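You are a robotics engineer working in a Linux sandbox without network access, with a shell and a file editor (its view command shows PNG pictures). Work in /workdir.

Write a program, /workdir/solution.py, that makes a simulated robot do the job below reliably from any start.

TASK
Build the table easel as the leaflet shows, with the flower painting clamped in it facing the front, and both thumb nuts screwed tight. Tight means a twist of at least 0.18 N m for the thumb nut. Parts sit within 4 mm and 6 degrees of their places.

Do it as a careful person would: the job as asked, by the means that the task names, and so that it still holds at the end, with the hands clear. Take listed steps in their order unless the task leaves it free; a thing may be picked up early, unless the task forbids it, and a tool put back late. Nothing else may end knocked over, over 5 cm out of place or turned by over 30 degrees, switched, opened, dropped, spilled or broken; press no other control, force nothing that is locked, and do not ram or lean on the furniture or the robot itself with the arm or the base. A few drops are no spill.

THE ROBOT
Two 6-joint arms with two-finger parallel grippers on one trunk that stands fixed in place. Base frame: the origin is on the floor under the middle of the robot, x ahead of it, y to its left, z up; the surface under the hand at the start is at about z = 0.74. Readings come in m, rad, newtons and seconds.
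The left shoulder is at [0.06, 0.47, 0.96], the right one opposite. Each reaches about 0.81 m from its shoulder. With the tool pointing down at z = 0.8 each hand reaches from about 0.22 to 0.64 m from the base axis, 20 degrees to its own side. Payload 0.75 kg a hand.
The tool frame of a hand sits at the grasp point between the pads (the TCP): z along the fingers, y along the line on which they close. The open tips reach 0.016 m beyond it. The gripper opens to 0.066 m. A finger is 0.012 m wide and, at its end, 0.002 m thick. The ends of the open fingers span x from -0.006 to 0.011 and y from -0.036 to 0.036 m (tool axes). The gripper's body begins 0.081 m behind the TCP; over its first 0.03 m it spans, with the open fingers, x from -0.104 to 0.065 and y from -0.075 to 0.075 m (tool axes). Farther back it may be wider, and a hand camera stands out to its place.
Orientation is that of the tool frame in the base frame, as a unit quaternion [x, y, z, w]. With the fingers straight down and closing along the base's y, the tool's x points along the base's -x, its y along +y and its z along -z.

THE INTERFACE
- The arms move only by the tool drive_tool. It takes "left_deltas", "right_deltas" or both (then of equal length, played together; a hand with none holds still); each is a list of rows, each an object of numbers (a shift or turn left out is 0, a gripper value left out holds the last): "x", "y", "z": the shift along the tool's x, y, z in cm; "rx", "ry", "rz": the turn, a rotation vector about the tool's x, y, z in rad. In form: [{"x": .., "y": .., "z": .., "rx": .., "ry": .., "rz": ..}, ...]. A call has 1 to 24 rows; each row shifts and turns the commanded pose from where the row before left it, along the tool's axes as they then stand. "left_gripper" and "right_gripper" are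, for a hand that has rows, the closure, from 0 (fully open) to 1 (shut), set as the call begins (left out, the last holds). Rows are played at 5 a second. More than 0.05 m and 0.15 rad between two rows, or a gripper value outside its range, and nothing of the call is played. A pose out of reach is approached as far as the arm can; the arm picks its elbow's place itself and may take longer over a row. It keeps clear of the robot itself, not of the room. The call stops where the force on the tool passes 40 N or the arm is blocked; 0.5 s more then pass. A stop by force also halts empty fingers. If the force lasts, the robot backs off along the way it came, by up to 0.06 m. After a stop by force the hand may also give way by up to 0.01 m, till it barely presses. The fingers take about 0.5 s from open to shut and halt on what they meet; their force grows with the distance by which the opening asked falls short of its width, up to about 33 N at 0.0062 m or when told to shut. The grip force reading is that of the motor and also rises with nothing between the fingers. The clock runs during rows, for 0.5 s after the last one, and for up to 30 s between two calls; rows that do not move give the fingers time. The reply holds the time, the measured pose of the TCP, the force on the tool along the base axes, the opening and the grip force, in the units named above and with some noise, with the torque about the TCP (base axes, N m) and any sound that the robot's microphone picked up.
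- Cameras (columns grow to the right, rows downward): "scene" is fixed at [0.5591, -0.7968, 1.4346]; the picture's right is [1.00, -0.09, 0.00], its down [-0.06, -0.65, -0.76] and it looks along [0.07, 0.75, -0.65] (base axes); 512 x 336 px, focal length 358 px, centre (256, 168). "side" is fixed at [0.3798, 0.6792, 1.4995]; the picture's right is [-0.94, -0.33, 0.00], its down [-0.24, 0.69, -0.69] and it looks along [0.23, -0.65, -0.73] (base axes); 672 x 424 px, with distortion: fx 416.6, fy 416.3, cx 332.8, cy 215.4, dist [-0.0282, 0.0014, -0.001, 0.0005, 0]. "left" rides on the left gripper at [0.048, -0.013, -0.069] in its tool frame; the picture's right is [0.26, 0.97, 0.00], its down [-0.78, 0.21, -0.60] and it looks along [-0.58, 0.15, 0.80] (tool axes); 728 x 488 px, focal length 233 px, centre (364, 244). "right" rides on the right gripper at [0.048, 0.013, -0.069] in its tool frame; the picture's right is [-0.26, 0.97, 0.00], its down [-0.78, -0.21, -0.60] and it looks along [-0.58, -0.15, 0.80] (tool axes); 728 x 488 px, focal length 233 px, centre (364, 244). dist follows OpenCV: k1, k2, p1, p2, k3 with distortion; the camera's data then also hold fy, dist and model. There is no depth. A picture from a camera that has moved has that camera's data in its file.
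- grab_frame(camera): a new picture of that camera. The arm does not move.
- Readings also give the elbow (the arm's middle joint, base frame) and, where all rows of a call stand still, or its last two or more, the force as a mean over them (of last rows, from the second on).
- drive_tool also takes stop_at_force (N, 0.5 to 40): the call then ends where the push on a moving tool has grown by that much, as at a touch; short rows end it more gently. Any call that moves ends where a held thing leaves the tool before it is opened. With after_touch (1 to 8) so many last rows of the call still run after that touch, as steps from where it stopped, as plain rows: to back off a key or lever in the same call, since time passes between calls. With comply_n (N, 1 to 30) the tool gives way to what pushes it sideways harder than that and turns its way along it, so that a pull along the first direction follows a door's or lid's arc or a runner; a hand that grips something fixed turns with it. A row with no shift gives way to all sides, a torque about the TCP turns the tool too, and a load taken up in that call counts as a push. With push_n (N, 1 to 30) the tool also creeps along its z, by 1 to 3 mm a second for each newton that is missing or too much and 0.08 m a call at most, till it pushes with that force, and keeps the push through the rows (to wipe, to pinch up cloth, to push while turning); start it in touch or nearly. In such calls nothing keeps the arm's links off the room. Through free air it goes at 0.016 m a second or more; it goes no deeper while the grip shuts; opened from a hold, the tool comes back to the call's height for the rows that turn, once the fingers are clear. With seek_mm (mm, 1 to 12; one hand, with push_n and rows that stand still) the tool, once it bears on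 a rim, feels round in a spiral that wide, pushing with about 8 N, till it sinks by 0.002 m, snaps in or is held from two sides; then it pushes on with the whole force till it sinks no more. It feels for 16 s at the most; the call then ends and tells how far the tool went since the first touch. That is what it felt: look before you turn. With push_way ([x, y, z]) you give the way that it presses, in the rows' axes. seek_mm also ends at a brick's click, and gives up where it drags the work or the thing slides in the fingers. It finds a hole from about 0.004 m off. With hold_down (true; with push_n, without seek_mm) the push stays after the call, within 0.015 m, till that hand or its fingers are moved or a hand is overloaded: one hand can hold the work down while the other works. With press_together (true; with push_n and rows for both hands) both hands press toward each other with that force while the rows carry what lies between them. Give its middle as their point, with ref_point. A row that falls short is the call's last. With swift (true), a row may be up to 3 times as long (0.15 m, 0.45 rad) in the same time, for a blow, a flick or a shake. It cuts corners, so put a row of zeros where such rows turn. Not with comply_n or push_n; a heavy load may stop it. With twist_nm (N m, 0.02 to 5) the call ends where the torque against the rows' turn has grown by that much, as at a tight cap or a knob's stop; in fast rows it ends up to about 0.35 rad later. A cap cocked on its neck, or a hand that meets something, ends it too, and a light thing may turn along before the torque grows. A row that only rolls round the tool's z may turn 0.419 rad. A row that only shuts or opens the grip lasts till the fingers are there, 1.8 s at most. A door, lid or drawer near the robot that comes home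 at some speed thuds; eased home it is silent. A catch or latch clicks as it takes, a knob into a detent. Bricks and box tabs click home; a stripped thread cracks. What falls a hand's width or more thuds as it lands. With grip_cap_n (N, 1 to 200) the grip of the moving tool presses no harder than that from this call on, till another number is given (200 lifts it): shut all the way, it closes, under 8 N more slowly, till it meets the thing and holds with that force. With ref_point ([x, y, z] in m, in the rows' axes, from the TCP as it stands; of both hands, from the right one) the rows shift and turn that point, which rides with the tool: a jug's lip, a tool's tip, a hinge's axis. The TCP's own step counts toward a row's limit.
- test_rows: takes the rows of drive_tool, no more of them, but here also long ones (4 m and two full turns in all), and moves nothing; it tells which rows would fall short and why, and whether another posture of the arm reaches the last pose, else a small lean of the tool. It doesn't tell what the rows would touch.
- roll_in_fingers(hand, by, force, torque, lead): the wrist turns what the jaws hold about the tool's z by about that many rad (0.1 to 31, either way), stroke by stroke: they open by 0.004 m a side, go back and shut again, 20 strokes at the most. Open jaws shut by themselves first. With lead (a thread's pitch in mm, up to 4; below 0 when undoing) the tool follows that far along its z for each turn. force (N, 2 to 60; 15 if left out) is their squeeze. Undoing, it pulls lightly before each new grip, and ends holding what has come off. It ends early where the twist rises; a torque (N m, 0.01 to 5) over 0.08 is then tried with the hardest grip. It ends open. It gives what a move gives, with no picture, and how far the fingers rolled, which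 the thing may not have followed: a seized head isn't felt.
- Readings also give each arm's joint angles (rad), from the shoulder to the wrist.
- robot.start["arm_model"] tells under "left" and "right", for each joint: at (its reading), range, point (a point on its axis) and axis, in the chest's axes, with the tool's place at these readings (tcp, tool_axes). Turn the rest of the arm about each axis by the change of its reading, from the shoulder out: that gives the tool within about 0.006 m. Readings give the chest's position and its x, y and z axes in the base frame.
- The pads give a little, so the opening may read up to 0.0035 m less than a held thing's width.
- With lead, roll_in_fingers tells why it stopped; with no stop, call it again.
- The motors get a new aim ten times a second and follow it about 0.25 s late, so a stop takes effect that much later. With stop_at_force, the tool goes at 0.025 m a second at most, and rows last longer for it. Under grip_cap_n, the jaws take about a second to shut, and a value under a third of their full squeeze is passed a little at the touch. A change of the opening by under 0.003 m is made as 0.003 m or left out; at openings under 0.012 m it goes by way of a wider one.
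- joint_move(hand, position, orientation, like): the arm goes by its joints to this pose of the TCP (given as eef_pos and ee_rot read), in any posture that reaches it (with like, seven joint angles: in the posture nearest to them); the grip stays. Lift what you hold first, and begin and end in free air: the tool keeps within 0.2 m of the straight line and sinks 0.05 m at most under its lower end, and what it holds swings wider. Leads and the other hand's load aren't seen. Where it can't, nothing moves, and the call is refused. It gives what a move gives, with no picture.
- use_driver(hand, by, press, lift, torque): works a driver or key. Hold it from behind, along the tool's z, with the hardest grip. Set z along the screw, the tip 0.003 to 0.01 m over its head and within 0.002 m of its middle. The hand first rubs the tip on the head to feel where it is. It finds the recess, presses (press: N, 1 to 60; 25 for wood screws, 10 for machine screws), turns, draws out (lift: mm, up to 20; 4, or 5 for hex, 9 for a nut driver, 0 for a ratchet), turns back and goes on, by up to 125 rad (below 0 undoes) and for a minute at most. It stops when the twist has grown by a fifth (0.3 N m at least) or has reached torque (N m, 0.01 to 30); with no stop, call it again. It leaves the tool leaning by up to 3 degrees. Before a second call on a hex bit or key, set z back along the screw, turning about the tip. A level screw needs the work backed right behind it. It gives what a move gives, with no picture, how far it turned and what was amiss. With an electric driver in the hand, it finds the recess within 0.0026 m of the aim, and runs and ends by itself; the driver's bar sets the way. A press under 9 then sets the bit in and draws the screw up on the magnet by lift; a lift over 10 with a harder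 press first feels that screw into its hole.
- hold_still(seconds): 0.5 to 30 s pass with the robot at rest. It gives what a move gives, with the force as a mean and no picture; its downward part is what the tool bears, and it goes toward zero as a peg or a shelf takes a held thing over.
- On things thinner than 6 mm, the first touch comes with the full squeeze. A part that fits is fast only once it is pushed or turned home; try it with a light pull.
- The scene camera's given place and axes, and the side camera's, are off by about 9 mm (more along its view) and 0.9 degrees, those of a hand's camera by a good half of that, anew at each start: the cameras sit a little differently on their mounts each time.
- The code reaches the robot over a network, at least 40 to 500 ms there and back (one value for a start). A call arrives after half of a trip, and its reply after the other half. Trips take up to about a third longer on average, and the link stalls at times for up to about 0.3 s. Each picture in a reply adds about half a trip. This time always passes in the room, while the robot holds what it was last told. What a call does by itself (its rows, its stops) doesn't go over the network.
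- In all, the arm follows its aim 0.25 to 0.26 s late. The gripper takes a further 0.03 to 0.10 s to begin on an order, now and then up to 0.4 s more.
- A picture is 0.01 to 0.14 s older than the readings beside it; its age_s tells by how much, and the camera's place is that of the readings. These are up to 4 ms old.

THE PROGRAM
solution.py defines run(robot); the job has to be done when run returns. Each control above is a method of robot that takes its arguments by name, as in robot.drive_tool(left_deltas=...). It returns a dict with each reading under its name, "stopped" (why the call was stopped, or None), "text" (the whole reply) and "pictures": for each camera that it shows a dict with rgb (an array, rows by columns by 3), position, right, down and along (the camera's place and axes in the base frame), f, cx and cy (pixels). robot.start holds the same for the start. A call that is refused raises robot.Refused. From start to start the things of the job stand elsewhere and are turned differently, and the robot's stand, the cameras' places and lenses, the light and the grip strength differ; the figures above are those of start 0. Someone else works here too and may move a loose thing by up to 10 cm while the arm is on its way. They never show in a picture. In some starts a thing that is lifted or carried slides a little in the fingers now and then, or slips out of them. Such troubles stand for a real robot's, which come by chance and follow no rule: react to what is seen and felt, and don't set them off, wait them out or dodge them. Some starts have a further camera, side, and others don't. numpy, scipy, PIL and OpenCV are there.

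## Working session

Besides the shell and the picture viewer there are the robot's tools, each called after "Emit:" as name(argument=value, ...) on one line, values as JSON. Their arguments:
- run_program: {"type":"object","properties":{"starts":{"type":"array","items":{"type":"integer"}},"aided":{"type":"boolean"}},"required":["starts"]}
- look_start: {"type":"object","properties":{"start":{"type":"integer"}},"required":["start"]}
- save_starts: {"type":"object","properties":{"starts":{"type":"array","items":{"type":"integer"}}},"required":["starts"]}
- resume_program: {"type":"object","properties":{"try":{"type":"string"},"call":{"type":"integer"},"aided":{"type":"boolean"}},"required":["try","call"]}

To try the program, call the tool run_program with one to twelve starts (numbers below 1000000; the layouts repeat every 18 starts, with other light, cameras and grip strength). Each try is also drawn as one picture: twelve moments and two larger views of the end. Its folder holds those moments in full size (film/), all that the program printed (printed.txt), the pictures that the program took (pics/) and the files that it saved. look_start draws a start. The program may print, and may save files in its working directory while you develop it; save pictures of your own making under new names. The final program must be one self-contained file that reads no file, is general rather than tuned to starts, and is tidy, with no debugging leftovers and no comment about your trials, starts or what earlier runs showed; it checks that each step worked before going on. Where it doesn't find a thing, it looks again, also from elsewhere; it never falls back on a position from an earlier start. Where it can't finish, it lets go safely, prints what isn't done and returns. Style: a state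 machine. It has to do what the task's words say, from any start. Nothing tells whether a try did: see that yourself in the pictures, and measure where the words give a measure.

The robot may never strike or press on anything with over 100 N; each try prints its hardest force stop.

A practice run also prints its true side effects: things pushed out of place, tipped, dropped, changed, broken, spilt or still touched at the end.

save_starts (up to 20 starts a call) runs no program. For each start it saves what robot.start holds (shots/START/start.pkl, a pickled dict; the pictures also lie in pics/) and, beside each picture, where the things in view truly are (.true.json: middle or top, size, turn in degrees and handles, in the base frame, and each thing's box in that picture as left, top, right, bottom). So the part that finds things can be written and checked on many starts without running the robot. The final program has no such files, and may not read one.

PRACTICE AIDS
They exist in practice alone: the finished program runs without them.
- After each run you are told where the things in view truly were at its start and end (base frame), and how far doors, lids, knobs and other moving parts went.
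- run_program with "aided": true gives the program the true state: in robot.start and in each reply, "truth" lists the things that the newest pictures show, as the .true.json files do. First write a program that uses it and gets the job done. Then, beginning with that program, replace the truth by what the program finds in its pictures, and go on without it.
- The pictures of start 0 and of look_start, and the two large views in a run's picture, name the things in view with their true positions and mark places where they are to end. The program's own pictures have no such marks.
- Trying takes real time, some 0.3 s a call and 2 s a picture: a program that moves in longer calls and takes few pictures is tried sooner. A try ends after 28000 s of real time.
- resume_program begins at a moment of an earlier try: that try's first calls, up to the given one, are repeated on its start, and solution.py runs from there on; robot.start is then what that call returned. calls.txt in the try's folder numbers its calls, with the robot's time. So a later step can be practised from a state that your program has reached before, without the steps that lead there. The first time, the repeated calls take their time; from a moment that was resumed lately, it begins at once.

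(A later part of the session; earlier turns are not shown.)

```bash
cd /workdir && cat src/a_geom.py src/b_shapes.py src/c_kin.py
```

```text
from copy import copy
from functools import cached_property
from itertools import islice

import cv2
import numpy as np
from scipy.optimize import least_squares
from scipy.spatial import ConvexHull
from scipy.spatial.distance import cdist
from scipy.spatial.transform import Rotation

MM = 1e-3
DEG = np.pi / 180
X, Y, Z = np.eye(3)


# ---------------------------------------------------------------- geometry

def unit(v):
    v = np.asarray(v, float)
    return v / np.maximum(np.linalg.norm(v, axis=-1, keepdims=True), 1e-12)


def norm(v):
    return float(np.linalg.norm(v))


def rot(w):
    return cv2.Rodrigues(np.asarray(w, float))[0]


def rotvec(R):
    return Rotation.from_matrix(R).as_rotvec()


def pose(p=(0, 0, 0), R=np.eye(3)):
    T = np.eye(4)
    T[:3, :3], T[:3, 3] = R, p
    return T


def turn(axis, angle):
    return pose(R=rot(np.asarray(axis, float) * angle))


def inv(T):
    return pose(-T[:3, :3].T @ T[:3, 3], T[:3, :3].T)


def tidy(T):
    """T without the rounding errors that long chains of products gather."""
    return pose(T[:3, 3], Rotation.from_matrix(T[:3, :3]).as_matrix())


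def apply(T, points):
    return np.asarray(points, float) @ T[:3, :3].T + T[:3, 3]


def shifted(T, d):
    """T moved by d, given in the outer frame."""
    return pose(T[:3, 3] + d, T[:3, :3])


def nudged(T, d):
    """T moved by d[:3] and turned about its own origin by d[3:], in the outer frame."""
    return pose(T[:3, 3] + d[:3], rot(d[3:]) @ T[:3, :3])


def gap(A, B):
    """The nudge that takes B to A."""
    return np.r_[A[:3, 3] - B[:3, 3], rotvec(A[:3, :3] @ B[:3, :3].T)]


def heading(v):
    return float(np.arctan2(v[1], v[0]))


def wrap(a):
    return (a + np.pi) % (2 * np.pi) - np.pi


# ---------------------------------------------------------------- solids

WOOD, BOARD, TABLE, BLACK, RED, STEEL, HOLE, WHITE, KNOB, UNKNOWN = range(10)
COLOURS = np.array([[205, 162, 112], [80, 59, 45], [120, 120, 120], [40, 38, 36], [185, 50, 52], [140, 133, 128],
                    [45, 31, 20], [260, 245, 235], [66, 64, 65], [140, 135, 130]], float)


class Solid:
    """A convex piece of one material, from its corners in mm."""

    def __init__(self, corners, material, lines=True):
        v = np.asarray(corners, float) * MM
        eq = ConvexHull(v).equations
        planes = eq[np.unique(np.round(eq, 5), axis=0, return_index=True)[1]]
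        on = np.abs(v @ planes[:, :3].T + planes[:, 3]) < 1e-6
        self.corners, self.planes, self.material, self.edges = v, planes, material, []
        for a in range(len(v) if lines else 0):
            for b in range(a):
                both = np.flatnonzero(on[a] & on[b])
                if len(both) == 2:
                    self.edges.append((v[a], v[b], planes[both[0], :3], planes[both[1], :3]))


def box(x, y, z, material=WOOD):
    return Solid([(a, b, c) for a in x for b in y for c in z], material)


def stack(levels, material=WOOD):
    """A bar along z from rows of (z, half x, half y)."""
    return Solid([(a * hx, b * hy, z) for z, hx, hy in levels for a in (-1, 1) for b in (-1, 1)], material)


def rod(levels, material, at=(0, 0), axis=2, sides=20):
    """A round piece from rows of (place along the axis, radius)."""
    a = np.arange(sides) * 2 * np.pi / sides
    rings = [np.c_[at[0] + r * np.cos(a), at[1] + r * np.sin(a), np.full(sides, h)] for h, r in levels]
    return Solid(np.roll(np.vstack(rings), axis + 1, axis=1), material)


class Shape:
    """A union of solids, with points along its edges."""

    def __init__(self, solids, step=1.0 * MM):
        self.solids = solids
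        self.planes = np.vstack([s.planes for s in solids])
        sizes = [len(s.planes) for s in solids]
        self.first = np.cumsum([0] + sizes[:-1])
        self.owner = np.repeat(np.arange(len(solids)), sizes)
        self.material = np.array([s.material for s in solids])
        self.corners = np.vstack([s.corners for s in solids])
        self.low, self.high = self.corners.min(0), self.corners.max(0)
        self.edges = np.array([e for s in solids for e in s.edges]).reshape(-1, 4, 3)
        counts = np.ceil(np.linalg.norm(self.edges[:, 1] - self.edges[:, 0], axis=1) / step).astype(int)
        self.edge = np.repeat(np.arange(len(counts)), counts)
        self.share = np.concatenate([(np.arange(n) + 0.5) / n for n in counts] + [[]])
        e = self.edges[self.edge]
        self.points = e[:, 0] + self.share[:, None] * (e[:, 1] - e[:, 0])
        self.steps = (e[:, 1] - e[:, 0]) / counts[self.edge, None]
        self.normals = e[:, 2:]
        self.smooth = np.sum(e[:, 2] * e[:, 3], axis=1) > 0.9
        self.hull = self.points[np.unique(np.round(self.points / (10 * MM)), axis=0, return_index=True)[1]]

    def cast(self, origin, rays):
        """For each ray: how far it goes, and the normal and material that it meets."""
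        far, normal, material = np.full(len(rays), np.inf), np.zeros((len(rays), 3)), np.zeros(len(rays), int)
        safe = np.where(np.abs(rays) < 1e-9, 1e-9, rays)
        a, b = (self.low - origin) / safe, (self.high - origin) / safe
        near = np.flatnonzero(np.maximum(np.minimum(a, b).max(1), 0) <= np.maximum(a, b).min(1))
        if len(near):
            slope = rays[near] @ self.planes[:, :3].T
            slope[np.abs(slope) < 1e-9] = 1e-9
            t = -(self.planes[:, :3] @ origin + self.planes[:, 3]) / slope
            entering = np.where(slope < 0, t, -np.inf)
            enter = np.maximum.reduceat(entering, self.first, axis=1)
            leave = np.minimum.reduceat(np.where(slope > 0, t, np.inf), self.first, axis=1)
            enter[(enter > leave) | (enter < 0)] = np.inf
            solid = enter.argmin(1)
            face = np.where(self.owner == solid[:, None], entering, -np.inf).argmax(1)
            far[near], normal[near], material[near] = enter.min(1), self.planes[face, :3], self.material[solid]
        return far, normal, material

    def distance(self, points):
        """A lower bound of each point's distance, below 0 inside."""
        d = points @ self.planes[:, :3].T + self.planes[:, 3]
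        return np.maximum.reduceat(d, self.first, axis=1).min(1)


class Body:
    """A shape at a pose; T is None while nobody knows where it is."""

    def __init__(self, name, shape, T=None):
        self.name, self.shape, self.T = name, shape, T

    def middle(self):
        return apply(self.T, (self.shape.low + self.shape.high) / 2)

    def corners(self):
        return apply(self.T, self.shape.corners)


# ---------------------------------------------------------------- an arm's kinematics

def about(axis, angle):
    """Rotation matrices about a coordinate axis for an array of angles."""
    i, j = (axis + 1) % 3, (axis + 2) % 3
    R = np.zeros(np.shape(angle) + (3, 3))
    R[..., axis, axis] = 1
    R[..., i, i] = R[..., j, j] = np.cos(angle)
    R[..., j, i] = np.sin(angle)
    R[..., i, j] = -np.sin(angle)
    return R


class Chain:
    """Waist, shoulder, elbow, forearm roll, wrist pitch and wrist roll, as the robot's arm model gives them."""

    USED = [0, 1, 3, 4, 5, 6]

    def __init__(self, model, chest):
        at, limits, point, axis = (np.array(model[k])[self.USED] for k in ('at', 'range', 'point', 'axis'))
        tool = np.array(model['tool_axes']).T
        upper, fore = point[2] - point[1], point[4] - point[2]
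        self.shoulder = point[1] + chest
        self.upper, self.fore, self.hand = norm(upper), norm(fore), norm(model['tcp'] - point[4])
        self.sign = np.sign([axis[0, 2], 1, 1, axis[3] @ fore, 1, axis[5] @ tool[:, 2]])
        self.low, self.high = np.sort(limits * self.sign[:, None]).T + np.outer([1, -1], [5, 1.5, 2, 9, 6, 7]) * DEG
        self.low[2], self.low[4] = 0.5, 12 * DEG
        self.crook = np.arctan2(upper[:2] @ unit(fore[:2]), upper[2]) - at[1]
        self.flange = np.eye(3)
        self.flange = np.round(self.tool(at * self.sign)[:3, :3].T @ tool)

    def joints(self, q):
        """The places of the elbow and the wrist, and the forearm's axes."""
        waist = about(2, q[..., 0])
        forearm = waist @ about(1, q[..., 1] + q[..., 2])
        elbow = self.shoulder + self.upper * (waist @ about(1, q[..., 1] + self.crook))[..., 2]
        return elbow, elbow + self.fore * forearm[..., 2], forearm

    def tool(self, q):
        _, wrist, forearm = self.joints(q)
        T = np.zeros(q.shape[:-1] + (4, 4))
        T[..., :3, :3] = forearm @ about(2, q[..., 3]) @ about(1, q[..., 4]) @ about(2, q[..., 5]) @ self.flange
        T[..., :3, 3], T[..., 3, 3] = wrist + self.hand * T[..., :3, 2], 1
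        return T

    def jacobian(self, q, point):
        """How a point that rides on the tool shifts and turns with each joint."""
        elbow, wrist, forearm = self.joints(q)
        axes = np.array([Z, forearm[:, 1], forearm[:, 1], forearm[:, 2], forearm @ about(2, q[3])[:, 1],
                         self.tool(q)[:3, 2]])
        centres = np.array([self.shoulder, self.shoulder, elbow, wrist, wrist, wrist])
        return np.vstack([np.cross(axes, point - centres).T, axes.T])

    def solve(self, T):
        """Joint angles for tool poses, and how far inside their limits they lie (below 0: out of reach)."""
        w = T[..., :3, 3] - self.hand * T[..., :3, 2] - self.shoulder
        span = np.linalg.norm(w, axis=-1)
        cosine = (span ** 2 - self.upper ** 2 - self.fore ** 2) / (2 * self.upper * self.fore)
        bend = np.arccos(np.clip(cosine, -1, 1))
        lean = np.arctan2(np.hypot(w[..., 0], w[..., 1]), w[..., 2])
        lean = lean - np.arctan2(self.fore * np.sin(bend), self.upper + self.fore * np.cos(bend))
        waist = np.arctan2(w[..., 1], w[..., 0])
        R = about(1, -lean - bend) @ about(2, -waist) @ T[..., :3, :3] @ self.flange.T
        q = np.stack([waist, lean - self.crook, bend + self.crook, np.arctan2(R[..., 1, 2], R[..., 0, 2]),
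                      np.arccos(np.clip(R[..., 2, 2], -1, 1)), np.arctan2(R[..., 2, 1], -R[..., 2, 0])], axis=-1)
        return q, np.minimum(q - self.low, self.high - q).min(-1)
```

```bash
cd /workdir && cat src/d_vision.py src/e_arm.py
```

```text
# ---------------------------------------------------------------- pictures

TABLE_Z = 0.74
MIX = np.array([[1 / 3, 1 / 3, 1 / 3], [0.9, 0, -0.9], [0.6, -1.2, 0.6]], np.float32)
UNITS = np.array([MM] * 3 + [DEG] * 3)


def camera_pose(picture):
    axes = np.column_stack([picture['right'], picture['down'], picture['along']])
    return pose(picture['position'], Rotation.from_matrix(axes).as_matrix())


class View:
    """A picture with its camera's pose T (x right, y down, z along) and what rides in front of that camera."""

    def __init__(self, picture, T, gain):
        self.rgb, self.T, self.gain = picture['rgb'], T, gain
        self.f, self.centre = picture['f'], np.array([picture['cx'] - 0.5, picture['cy'] - 0.5])
        self.size = np.array(self.rgb.shape[1::-1])
        self.riders, self.others = [], []

    def colours(self):
        return self.rgb.astype(np.float32) * self.gain.astype(np.float32)

    @cached_property
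    def image(self):
        return cv2.transform(self.colours(), MIX)

    def grippers(self):
        return [Body(b.name, b.shape, self.T @ b.T) for b in self.riders] + self.others

    def project(self, points):
        c = apply(inv(self.T), points)
        return c[..., :2] / np.maximum(c[..., 2:], 1e-4) * self.f + self.centre, c[..., 2]

    def rays(self, pixels):
        return unit(np.c_[(pixels - self.centre) / self.f, np.ones(len(pixels))]) @ self.T[:3, :3].T

    def inside(self, pixels, margin=3):
        return np.all((pixels > margin) & (pixels < self.size - 1 - margin), axis=-1)


def sample(image, pixels):
    p = pixels.astype(np.float32)
    return cv2.remap(image, p[..., 0], p[..., 1], cv2.INTER_LINEAR, borderMode=cv2.BORDER_REPLICATE)


def cast(bodies, origin, rays):
    """Cast rays at bodies and the table: distance, expected colour, material, number of the body."""
    down = rays[:, 2] < -1e-3
    far = np.where(down, (TABLE_Z - 4 * MM - origin[2]) / np.where(down, rays[:, 2], -1), np.inf)
    material, up = np.where(far < 0.6, TABLE, UNKNOWN), np.ones(len(rays))
    which = np.full(len(rays), -1)
    for number, body in enumerate(bodies):
        t, n, m = body.shape.cast(apply(inv(body.T), origin), rays @ body.T[:3, :3])
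        hit = t < far
        far[hit], material[hit], up[hit], which[hit] = t[hit], m[hit], n[hit] @ body.T[2, :3], number
    shade = np.interp(up, [-1, 0, 1], [0.35, 0.6, 1.0])
    return far, (COLOURS[material] * shade[:, None]) @ MIX.T, material, which


class Outline:
    """Points on the edges of one body that should show in a view, with the change of colour across them."""

    def __init__(self, view, body, world, spacing=3.0, most=200, clear=1.6):
        shape, eye, bodies = body.shape, view.T[:3, 3], world + view.grippers()
        places = apply(body.T, shape.points)
        pixel, depth = view.project(places)
        along = view.project(apply(body.T, shape.points + shape.steps))[0] - pixel
        facing = np.einsum('nij,nj->ni', shape.normals, apply(inv(body.T), eye) - shape.points) > 0
        keep = (depth > 0.02) & view.inside(pixel) & np.where(shape.smooth, facing.sum(1) == 1, facing.any(1))
        run = np.cumsum(np.linalg.norm(along, axis=1) * keep)
        i = np.flatnonzero(keep & (np.diff(np.floor(run / max(spacing, run[-1] / (4 * most))), prepend=0) > 0))
        i = i[cast(bodies, eye, view.rays(pixel[i]))[0] > np.linalg.norm(places[i] - eye, axis=1) - 0.7 * MM]
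        normal = unit(along[i]) @ np.array([[0, 1], [-1, 0]])
        beside = pixel[i] + np.array([-clear, -0.15, 0.15, clear])[:, None, None] * normal
        _, colour, material, _ = cast(bodies, eye, view.rays(beside.reshape(-1, 2)))
        colour, material = colour.reshape(4, -1, 3), material.reshape(4, -1)
        change = colour[2] - colour[1]
        stray = np.linalg.norm(colour[0] - colour[1], axis=1) + np.linalg.norm(colour[3] - colour[2], axis=1)
        size = np.linalg.norm(change, axis=1)
        vague = np.isin(material[1:3], (TABLE, UNKNOWN, STEEL)).any(0) & np.isin(material[1:3], (WOOD, RED)).any(0)
        change[vague, 0] *= 0.3
        good = np.flatnonzero((size > 22) & (stray < 0.7 * size))
        good = good[np.unique(np.linspace(0, len(good) - 1, min(most, len(good))).astype(int))]
        self.view, self.body, self.points = view, body, shape.points[i[good]]
        self.normal, self.change = normal[good], change[good]

    def __len__(self):
        return len(self.points)

    def match(self, reach):
        """Look up to reach pixels across each edge for it; sets target and strength."""
        pixel = self.view.project(apply(self.body.T, self.points))[0]
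        offsets = np.arange(-np.ceil(reach) - 2, np.ceil(reach) + 2.1, 0.5)
        along = self.normal @ np.array([[0, 1], [-1, 0]])
        line = pixel[:, None] + offsets[:, None] * self.normal[:, None]
        profile = sum(sample(self.view.image, line + k * along[:, None]) for k in (-1, 0, 1)) / 3
        slope = (profile[:, 4:] - profile[:, :-4] + profile[:, 3:-1] - profile[:, 1:-3]) / 1.5
        offsets = offsets[2:-2]
        size = np.linalg.norm(self.change, axis=1)
        response = np.einsum('nkc,nc->nk', slope, self.change / size[:, None])
        peak = (response[:, 1:-1] >= response[:, :-2]) & (response[:, 1:-1] > response[:, 2:])
        fair = response[:, 1:-1] > 0.45 * np.linalg.norm(slope[:, 1:-1], axis=2)
        worth = np.minimum(response[:, 1:-1], 0.7 * size[:, None]) * np.exp(-0.7 * (offsets[1:-1] / reach) ** 2)
        worth = worth * (peak & fair)
        k, rows = worth.argmax(1) + 1, np.arange(len(pixel))
        a, b, c = (response[rows, k + d] for d in (-1, 0, 1))
        offset = offsets[k] + 0.25 * np.clip((a - c) / np.minimum(a - 2 * b + c, -1e-6), -1, 1)
        self.target = pixel + offset[:, None] * self.normal
        self.strength = np.clip(b / 25, 0.3, 1) * ((worth.max(1) > 0) & (b > np.maximum(6, 0.1 * size)))

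    def misfit(self):
        """Distances from the targets in pixels, the points, and the distances' slopes by the points' places."""
        places = apply(self.body.T, self.points)
        c = apply(inv(self.view.T), places)
        z = np.maximum(c[:, 2:], 1e-3)
        r = np.sum((c[:, :2] / z * self.view.f + self.view.centre - self.target) * self.normal, axis=1)
        g = np.c_[self.normal, -np.sum(self.normal * c[:, :2], axis=1) / z[:, 0]] * self.view.f / z
        return r, places, g @ self.view.T[:3, :3].T


class Slack:
    """Bodies or views that may move as one, by about sigma (mm, degrees) along and about the axes of a frame.

    The anchor is where the first of them is expected; without one, that is where it stands.
    """

    def __init__(self, members, sigma, frame=None, anchor=None):
        self.members, self.sigma = members, np.repeat(sigma, 6 // len(sigma)) * UNITS
        frame = members[0].T if frame is None else frame
        self.frame = frame if anchor is None else anchor @ inv(members[0].T) @ frame
        self.x = gap(inv(self.frame) @ frame, np.eye(4))

    def now(self):
        return self.frame @ pose(self.x[:3], rot(self.x[3:]))

    def move(self, x):
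        before, self.x = inv(self.now()), x
        step = self.now() @ before
        for member in self.members:
            member.T = tidy(step @ member.T)

    def slopes(self, places, gradients):
        axes = self.frame[:3, :3]
        return np.c_[gradients @ axes, np.cross(places - apply(self.frame, self.x[:3]), gradients) @ axes]


def fit(views, bodies, slacks, world, reaches=(7, 5, 3, 2)):
    """Use the slack till the bodies' edges lie on the pictures' edges. Gives each body's (share found, points)."""
    prior = np.concatenate([s.sigma for s in slacks]) ** -2.0
    for reach in reaches:
        outlines = [o for o in (Outline(v, b, world) for v in views for b in bodies) if len(o) > 2]
        for o in outlines:
            o.match(reach)
        for _ in range(4):
            x = np.concatenate([s.x for s in slacks])
            H, g = np.diag(prior), prior * x
            for o in outlines:
                r, places, gradients = o.misfit()
                sides = [(o.body in s.members) - (o.view in s.members) for s in slacks]
                J = np.hstack([side * s.slopes(places, gradients) if side else np.zeros((len(r), 6))
                               for side, s in zip(sides, slacks)])
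                weighted = J.T * (o.strength / (1 + (r / (0.25 * reach)) ** 2))
                H, g = H + weighted @ J, g + weighted @ r
            for s, new in zip(slacks, (x - np.linalg.solve(H, g)).reshape(-1, 6)):
                s.move(new)
    spread = np.linalg.inv(H)
    for k, s in enumerate(slacks):
        s.spread = spread[6 * k:6 * k + 6, 6 * k:6 * k + 6]
    hits = {b: np.concatenate([[]] + [(np.abs(o.misfit()[0]) < 1) & (o.strength > 0) for o in outlines if o.body is b])
            for b in bodies}
    return {b: (h.sum() / (len(h) + 3), len(h)) for b, h in hits.items()}


def hunt(views, slack, world, blurs=(4.0, 2.5, 1.5), tries=1500):
    """A wide random search within the slack for the place where the edges show best."""
    dice, spread = np.random.default_rng(0), 1.0
    for blur in blurs:
        outlines = [o for o in (Outline(v, b, world, 5.0, 50) for v in views for b in slack.members) if len(o) > 2]
        xs = slack.x + dice.normal(size=(tries, 6)) * slack.sigma * spread * np.linspace(0, 1.3, tries)[:, None] ** 0.4
        turns, score = Rotation.from_rotvec(xs[:, 3:]).as_matrix(), np.zeros(tries)
        for o in outlines:
            local = apply(inv(slack.now()) @ o.body.T, o.points)
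            pixels = o.view.project(apply(slack.frame, local @ turns.transpose(0, 2, 1) + xs[:, None, :3]))[0]
            image, step = cv2.GaussianBlur(o.view.image, (0, 0), blur), o.normal * blur
            response = np.sum((sample(image, pixels + step) - sample(image, pixels - step)) * o.change, axis=2)
            score += np.clip(response / (0.45 * np.sum(o.change ** 2, axis=1)), -0.3, 1).sum(1)
        count = sum(map(len, outlines))
        slack.move(xs[np.argmax(score / (count + 1) - 0.004 * np.sum((xs / slack.sigma) ** 2, axis=1))])
        spread *= 0.4
    return score.max() / (count + 5)


# ---------------------------------------------------------------- the arms

class Trouble(Exception):
    """A step did not work; the text says what was seen."""


def finger_shape(side):
    tip = [(x, y, 15.95) for x in (-1.23, 8.54) for y in (-0.08, 1.8)]
    wedge = tip + [(-17.8, 4.5, -30), (-17.8, 14, -30), (17.7, 3.6, -30), (17.7, 21.9, -30)]
    root = [(x, y, z) for z, xs, ys in ((-22, (-15, 17), (2.5, 21)), (-36, (-21, 31), (3, 27)),
                                        (-58, (-27, 37), (3, 29)), (-76, (-20, 28), (0, 28))) for x in xs for y in ys]
    return Shape([Solid(np.array(wedge) * [1, side, 1], BLACK), Solid(np.array(root) * [1, side, 1], BLACK, False)])


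def balls(*groups):
    """Rows of (x, y, z, radius) in metres from groups of (xs, ys, zs, radius) in mm."""
    return np.array([(x, y, z, r) for xs, ys, zs, r in groups for x in xs for y in ys for z in zs]) * MM


FINGERS = {side: finger_shape(side) for side in (-1, 1)}
HOUSING = Shape([Solid([(a, b, c) for a in x for b in y for c in z], BLACK, False) for x, y, z in (
    ((-20, 27), (-75, 75), (-100, -76)), ((-36, 25), (-30, 30), (-230, -100)), ((-106, -20), (-22, 22), (-130, -88)),
    ((27, 65), (-26, 26), (-88, -70)))])
FINGER_BALLS = balls(((-0.5, 3.7, 8), (1.2,), (14.6,), 1.4), ((-2, 3.5, 8.5), (2.8,), (9,), 2.3),
                     ((-3.5, 3, 8.5), (4.7,), (1,), 3.4), ((-6, 2, 9), (7,), (-8,), 4.8),
                     ((-8, 1, 10), (9.5,), (-19,), 6.4), ((-11, 2, 15), (13,), (-31,), 9),
                     ((-13, 5, 23), (15,), (-46,), 12), ((-13, 5, 22), (15,), (-64,), 13))
HOUSING_BALLS = balls(((-7, 14), (-62, -37, -12, 12, 37, 62), (-88,), 15), ((-8,), (-15, 15), (-117,), 28),
                      ((-86, -60), (-6, 6), (-109,), 24), ((36, 54), (-15, 15), (-79,), 13),
                      ((0,), (0,), (-160, -200), 42))
FURNITURE = [Body('the robot', Shape([box((-300, 205), (-650, 650), (0, 840))]), np.eye(4))]
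JERK = np.array([0.07, 0.09, 0.11, 0.13, 0.12, 0.14]) * DEG
SUBSETS = [np.flatnonzero([n >> j & 1 for j in range(6)]) for n in range(1, 64)]
FULL_OPENING = 66 * MM


class Lead:
    """How far the aim must lead the joints so that they move, learnt on the way by a Kalman filter.

    The state is the skew between the commanded and the read frame, the sag under weight, the play, and a local rest.
    """

    SKEW, SAG, PLAY, LOCAL = slice(0, 6), slice(6, 12), slice(12, 18), slice(18, 24)

    def __init__(self, chain, q):
        self.chain = chain
        play = np.array([0.26, 0.64, 0.38, 0.14, 0.13, 0.28])
        self.x = np.r_[np.zeros(6), 0, 1.3, 1.2, 5, 3, 0, play, np.zeros(6)] * DEG
        self.doubt = np.diag(np.r_[np.zeros(6), 0, 0.3, 0.5, 1.5, 2, 0, 0.04 + 0.1 * play, np.zeros(6)] * DEG) ** 2
        self.restart(q)
        self.learn(q, np.zeros(6), -self.joints(q, 0), np.full(6, True), 0.6 * self.x[self.PLAY])

    def restart(self, q):
        """The aim has been set anew to about where the tool is."""
        self.centre, self.x[self.SKEW] = pose(self.chain.tool(q)[:3, 3]), 0
        self.doubt[self.SKEW] = self.doubt[:, self.SKEW] = 0
        self.doubt[self.SKEW, self.SKEW] = np.diag(np.repeat([7, 1], 3) * UNITS) ** 2

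    def levers(self, q):
        elbow, wrist, _ = self.chain.joints(q)
        middles = (wrist + self.chain.tool(q)[:3, 3]) / 2, (elbow + wrist) / 2, (self.chain.shoulder + elbow) / 2
        masses = [1, 1, 1, 1, 1, 1], [0, 0.7, 0.7, 0, 0, 0], [0, 0.8, 0, 0, 0, 0]
        return sum(self.chain.jacobian(q, middle)[2] * mass for middle, mass in zip(middles, masses))

    def joints(self, q, way):
        return self.levers(q) * self.x[self.SAG] + way * self.x[self.PLAY] + self.x[self.LOCAL]

    def aim(self, q, way):
        return nudged(self.centre, self.x[self.SKEW]) @ inv(self.centre) @ self.chain.tool(q + self.joints(q, way))

    def age(self, travel):
        keep = np.ones(24)
        keep[self.LOCAL] = np.exp(-travel / 0.6)
        noise = np.r_[np.repeat([0.1, 0.01], 3) * UNITS, np.zeros(12),
                      np.sqrt(0.04 ** 2 + 0.15 ** 2 * (1 - keep[self.LOCAL] ** 2)) * DEG]
        self.x, self.doubt = self.x * keep, self.doubt * np.outer(keep, keep) + np.diag(noise ** 2)

    def learn(self, q, way, short, which, noise=JERK):
        """Some joints, on their way, stopped short of q."""
        H = np.c_[np.linalg.inv(self.chain.jacobian(q, self.centre[:3, 3])), np.diag(self.levers(q)), np.diag(way),
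                  np.eye(6)][which]
        gain = self.doubt @ H.T @ np.linalg.inv(H @ self.doubt @ H.T + np.diag(1.3 * noise[which]) ** 2)
        self.x, self.doubt = self.x + gain @ short[which], self.doubt - gain @ H @ self.doubt


class Arm:
    """One arm in true joint angles q: the readings plus the offsets that calibration finds."""

    def __init__(self, side, robot, world):
        start = robot.start
        self.side, self.robot, self.world, self.other = side, robot, world, None
        self.chain = Chain(start['arm_model'][side], np.array(start['chest position']))
        self.offset, self.gain = np.zeros(6), np.ones(3)
        self.given_mount = self.mount = inv(self.read_pose(start)) @ camera_pose(start['pictures'][side])
        self.lens = View(start['pictures'][side], np.eye(4), self.gain)
        self.held = self.grip = self.span = None
        out, sight = (unit([1, -k * np.sign(self.chain.shoulder[1]), 0]) for k in (0.25, 1.6))
        parked = pose(self.chain.shoulder + 0.33 * out + 0.08 * Z, np.column_stack([-sight, np.cross(sight, -Z), -Z]))
        self.rest = self.chain.solve(parked)[0]  # hand down and high, with its camera toward the easel
        self.claim = []  # joint angles that this arm is about to pass through
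        self.read(start)
        self.aim, self.asked = self.read_pose(start), self.opening
        self.lead = Lead(self.chain, self.reading)

    def read_pose(self, reply):
        return pose(reply[self.side + '_eef_pos'], Rotation.from_quat(reply[self.side + '_ee_rot']).as_matrix())

    def read(self, reply):
        self.reading = self.chain.solve(self.read_pose(reply))[0]
        self.time, self.opening = reply['time_s'], reply[self.side + '_opening']
        self.force, self.torque = (np.array(reply[self.side + k]) for k in ('_wrist_force', '_wrist_torque'))
        if self.held:
            self.held.T = self.T @ self.grip

    @property
    def q(self):
        return self.reading + self.offset

    @property
    def T(self):
        return self.chain.tool(self.q)

    def hold(self, body):
        self.span = self.span if body is self.held else self.opening
        self.held, self.grip = body, body and inv(self.T) @ body.T

    def gripper(self, T):
        fingers = [Body('finger', FINGERS[s], T @ pose(s * Y * self.opening / 2)) for s in (-1, 1)]
        return fingers + [Body('housing', HOUSING, T)]

    def view(self):
        view = View(self.robot.grab_frame(camera=self.side)['pictures'][self.side], self.T @ self.mount, self.gain)
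        view.riders, view.others = self.gripper(inv(self.mount))[:2], self.other.gripper(self.other.T)
        view.reading, view.arm = self.reading, self
        return view

    # ---- moving

    def send(self, aims, **options):
        """Play poses as rows. Says whether all were played."""
        rows = []
        for T in aims:
            step = inv(self.aim) @ T
            shift, spin = step[:3, 3], rotvec(step[:3, :3])
            count = int(max(norm(shift) / 0.048, norm(spin) / 0.145)) + 1
            for k in range(count):
                row = np.r_[100 * shift @ rot(spin * k / count), spin] / count
                rows.append(dict(zip(('x', 'y', 'z', 'rx', 'ry', 'rz'), map(float, row))))
            self.aim = T
        options[self.side + '_gripper'] = float(np.clip(1 - self.asked / FULL_OPENING, 0, 1))
        for k in range(0, len(rows), 24):
            reply = self.robot.drive_tool(**{self.side + '_deltas': rows[k:k + 24]}, **options)
            self.read(reply)
            self.other.read(reply)
            self.halt = reply['stopped'] or next((key for key in reply if 'out of reach' in key), None)
            if self.halt:
                self.aim = self.read_pose(reply)
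                self.lead.restart(self.reading)
            if self.held and self.opening < 0.6 * self.span:
                raise Trouble(f'the {self.held.name} has left the fingers')
            if self.halt:
                return False
        return True

    def follow(self, path, free=True, ease=True, wait=0, **options):
        """After some rows' wait, go through joint angles, a row each, and end with the aim eased back into the play."""
        path = np.vstack([self.q, path]) - self.offset
        steps = np.diff(path, axis=0)
        ways = np.where(np.abs(steps) > 1e-5, np.sign(steps), 0)
        self.lead.age(np.abs(steps).sum(0).max())
        aims = [self.lead.aim(q, way) for q, way in zip(path[1:], ways)]
        aims += aims[-1:] * min(len(aims), 2) + [self.lead.aim(path[-1], ways[-1] / 2)] * ease
        if not self.send([self.aim] * wait + aims, **options):
            return False
        short, last = path[-1] - self.reading, steps[-2:].sum(0)
        steady = (ways[-1] != 0) & ((last * ways[-1] > 0.3 * DEG) | (len(steps) == 1))
        stuck = (short * ways[-1] > 0.7 * np.abs(last)) * ways[-1] * 0.1 * DEG
        self.lesson = path[-1], ways[-1], np.clip(short + stuck, -1.5 * DEG, 1.5 * DEG), steady
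        if free:
            self.lead.learn(*self.lesson)
        return True

    def straight(self, A, B, step=10 * MM, pivot=None):
        """Joint angles along the straight way from pose A to pose B, or None where some are out of reach."""
        frame = pose(A[:3, 3] if pivot is None else pivot)
        d = gap(B @ inv(A) @ frame, frame)
        count = int(max(norm(d[:3]) / step, norm(d[3:]) * 0.15 / step)) + 1
        path, margin = self.chain.solve(np.array([nudged(frame, d * k / count) @ inv(frame) @ A
                                                  for k in range(count + 1)]))
        fair = margin[1:].min() > min(margin[0], 0) - 0.06 and np.abs(np.diff(path, axis=0)).max() < 1.0
        return path[1:] if fair else None

    def slide(self, goal, step=10 * MM, free=True, pivot=None, **options):
        path = self.straight(self.T, goal, step, pivot)
        if path is None:
            raise Trouble(f'the {self.side} arm cannot reach along a straight way')
        return self.follow(path, free, **options)

    def settle(self, goal, within=(1.0, 1.0), frame=None, tries=6, free=True):
        """Bring the tool to goal, judged at a frame that rides on it, moving only the joints that help."""
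        frame = goal if frame is None else frame
        weigh = np.kron(np.eye(2), frame[:3, :3].T) / (np.repeat(within, 6 // len(within)) * UNITS)[:, None]
        for left in range(tries, -1, -1):
            now = self.T @ inv(goal) @ frame
            error = weigh @ gap(frame, now)
            if norm(error) < 1 or not left:
                return norm(error) < 1
            J, best = weigh @ self.chain.jacobian(self.q, now[:3, 3]), (np.inf, None)
            for joints in SUBSETS:
                A, step = J[:, joints], np.zeros(6)
                step[joints] = np.linalg.solve(A.T @ A + np.eye(len(joints)) * 30, A.T @ error)
                cost = norm(error - J @ step) ** 2 + 0.5 * np.sum((A * JERK[joints]) ** 2)
                if cost < best[0] and np.abs(step[joints]).min() > 0.03 * DEG:
                    best = cost, step
            if best[1] is None or not self.follow([self.q + best[1]], free):
                return False

    def set_jaws(self, opening, rows=3, **options):
        self.asked = opening
        return self.send([self.aim] * rows, **options)

    # ---- keeping clear

    def bulk(self, Q, opening=None, load=True):
        """Balls that fill the hand, the forearm and the load at joint angles Q: centres, radii."""
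        half = (self.opening if opening is None else opening) / 2
        parts = [HOUSING_BALLS] + [(FINGER_BALLS + [0, half, 0, 0]) * [1, s, 1, 1] for s in (-1, 1)]
        if self.held and load:
            points = apply(self.grip, self.held.shape.hull)
            parts.append(np.c_[points, np.full(len(points), 1 * MM)])
        parts, T = np.vstack(parts), self.chain.tool(Q)
        elbow, wrist, _ = self.chain.joints(Q)
        forearm = wrist[:, None] + np.linspace(0.15, 1, 7)[:, None] * (elbow - wrist)[:, None]
        hand = parts[:, :3] @ T[:, :3, :3].transpose(0, 2, 1) + T[:, None, :3, 3]
        return np.concatenate([hand, forearm], axis=1), np.r_[parts[:, 3], np.full(7, 38 * MM)]

    def clearance(self, Q, opening=None, ignore=(), load=True, other=True, enough=30 * MM):
        """For each row of joint angles the least distance to anything known, up to enough."""
        centres, radii = self.bulk(np.atleast_2d(Q), opening, load)
        radii = np.broadcast_to(radii, centres.shape[:2])
        least = np.minimum(centres[..., 2] - radii - TABLE_Z, enough)
        for body in self.world.known() + FURNITURE:
            if body is not self.held and body not in ignore:
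                local = apply(inv(body.T), centres)
                near = np.maximum(body.shape.low - local, local - body.shape.high).max(-1) - radii < least
                least[near] = np.minimum(least[near], body.shape.distance(local[near]) - radii[near])
        if other:
            theirs, sizes = self.other.bulk(np.array([self.other.q, *self.other.claim]), load=False)
            theirs, sizes = np.vstack(theirs[:, sizes > 4 * MM]), np.tile(sizes[sizes > 4 * MM], len(theirs))
            near = np.maximum(theirs.min(0) - centres, centres - theirs.max(0)).max(-1) < 0.13
            apart = (cdist(centres[near], theirs) - sizes).min(1) - radii[near]
            least[near] = np.minimum(least[near], apart - 10 * MM)
        return least.min(1)

    def between(self, a, b, step):
        """Joint angles from a to b (b included), so close that nothing on the hand moves over step at a time."""
        count = int(norm((b - a) * [0.6, 0.6, 0.45, 0.25, 0.28, 0.14]) / step) + 1
        return a + np.linspace(0, 1, count + 1)[1:, None] * (b - a)

    def route(self, goal, room=18 * MM):
        """Corners of a way in joint angles that keeps room from everything but near its ends, or None."""
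        start, dice = self.q, np.random.default_rng(1)
        ends = np.array([start, goal])
        tight, places = np.minimum(self.clearance(ends) - 1 * MM, room), self.chain.tool(ends)

        def free(a, b):
            Q = self.between(a, b, 12 * MM)
            away = cdist(self.chain.tool(Q)[:, :3, 3], places[:, :3, 3])
            return np.all(self.clearance(Q, enough=room) >= np.minimum((tight + 0.15 * away).min(1), room) - 1e-6)

        if free(start, goal):
            return [goal]
        trees = [[[start]], [[goal]]]
        for attempt in range(160):
            mine, theirs = trees[attempt % 2], trees[1 - attempt % 2]
            way = mine[0 if attempt < 12 else dice.integers(len(mine))]
            T = self.chain.tool(way[-1])
            inward = unit((self.chain.shoulder - T[:3, 3]) * [1, 1, 0])
            weights = dice.random(3) ** 2 if attempt > 3 else np.array([1, 0.3 * (attempt // 2), 0.3])
            shift = (0.04 + 0.14 * dice.random()) * unit(weights @ [Z, -T[:3, 2], inward])
            q, margin = self.chain.solve(nudged(T, np.r_[shift, dice.normal(size=3) * 0.004 * attempt]))
            if attempt > 20 and dice.random() < 0.4:
                q, margin = way[-1] + dice.random() * (theirs[0][0] - way[-1]) * (dice.random(6) < 0.5), 1
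            if margin > 0 and free(way[-1], q):
                mine.append(way + [q])
                for rest in sorted(theirs, key=lambda w: norm(w[-1] - q))[:3]:
                    if free(q, rest[-1]):
                        corners = (mine[-1] + rest[::-1])[::1 if attempt % 2 == 0 else -1]
                        for k in range(len(corners) - 2, 0, -1):
                            if free(corners[k - 1], corners[k + 1]):
                                del corners[k]
                        return corners[1:]
        return None

    def travel(self, goal, corners=None):
        """Go to joint angles by a free way, easing in and out at its corners."""
        corners = corners or self.route(goal)
        if corners is None and min(norm(self.rest - self.q), norm(self.rest - goal)) > 0.1:
            self.travel(self.rest)
            corners = self.route(goal)
        if corners is None:
            raise Trouble(f'the {self.side} arm finds no free way')
        path = []
        for a, b in zip([self.q] + corners, corners):
            count = len(self.between(a, b, (22 if self.held else 32) * MM)) + 2
            speed = np.minimum(np.minimum(np.arange(count) + 1, count - np.arange(count)), 3)
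            path.extend(a + (np.cumsum(speed) / speed.sum())[:, None] * (b - a))
        if not self.follow(path):
            raise Trouble(f'the {self.side} arm was stopped on its way: {self.halt}')
```

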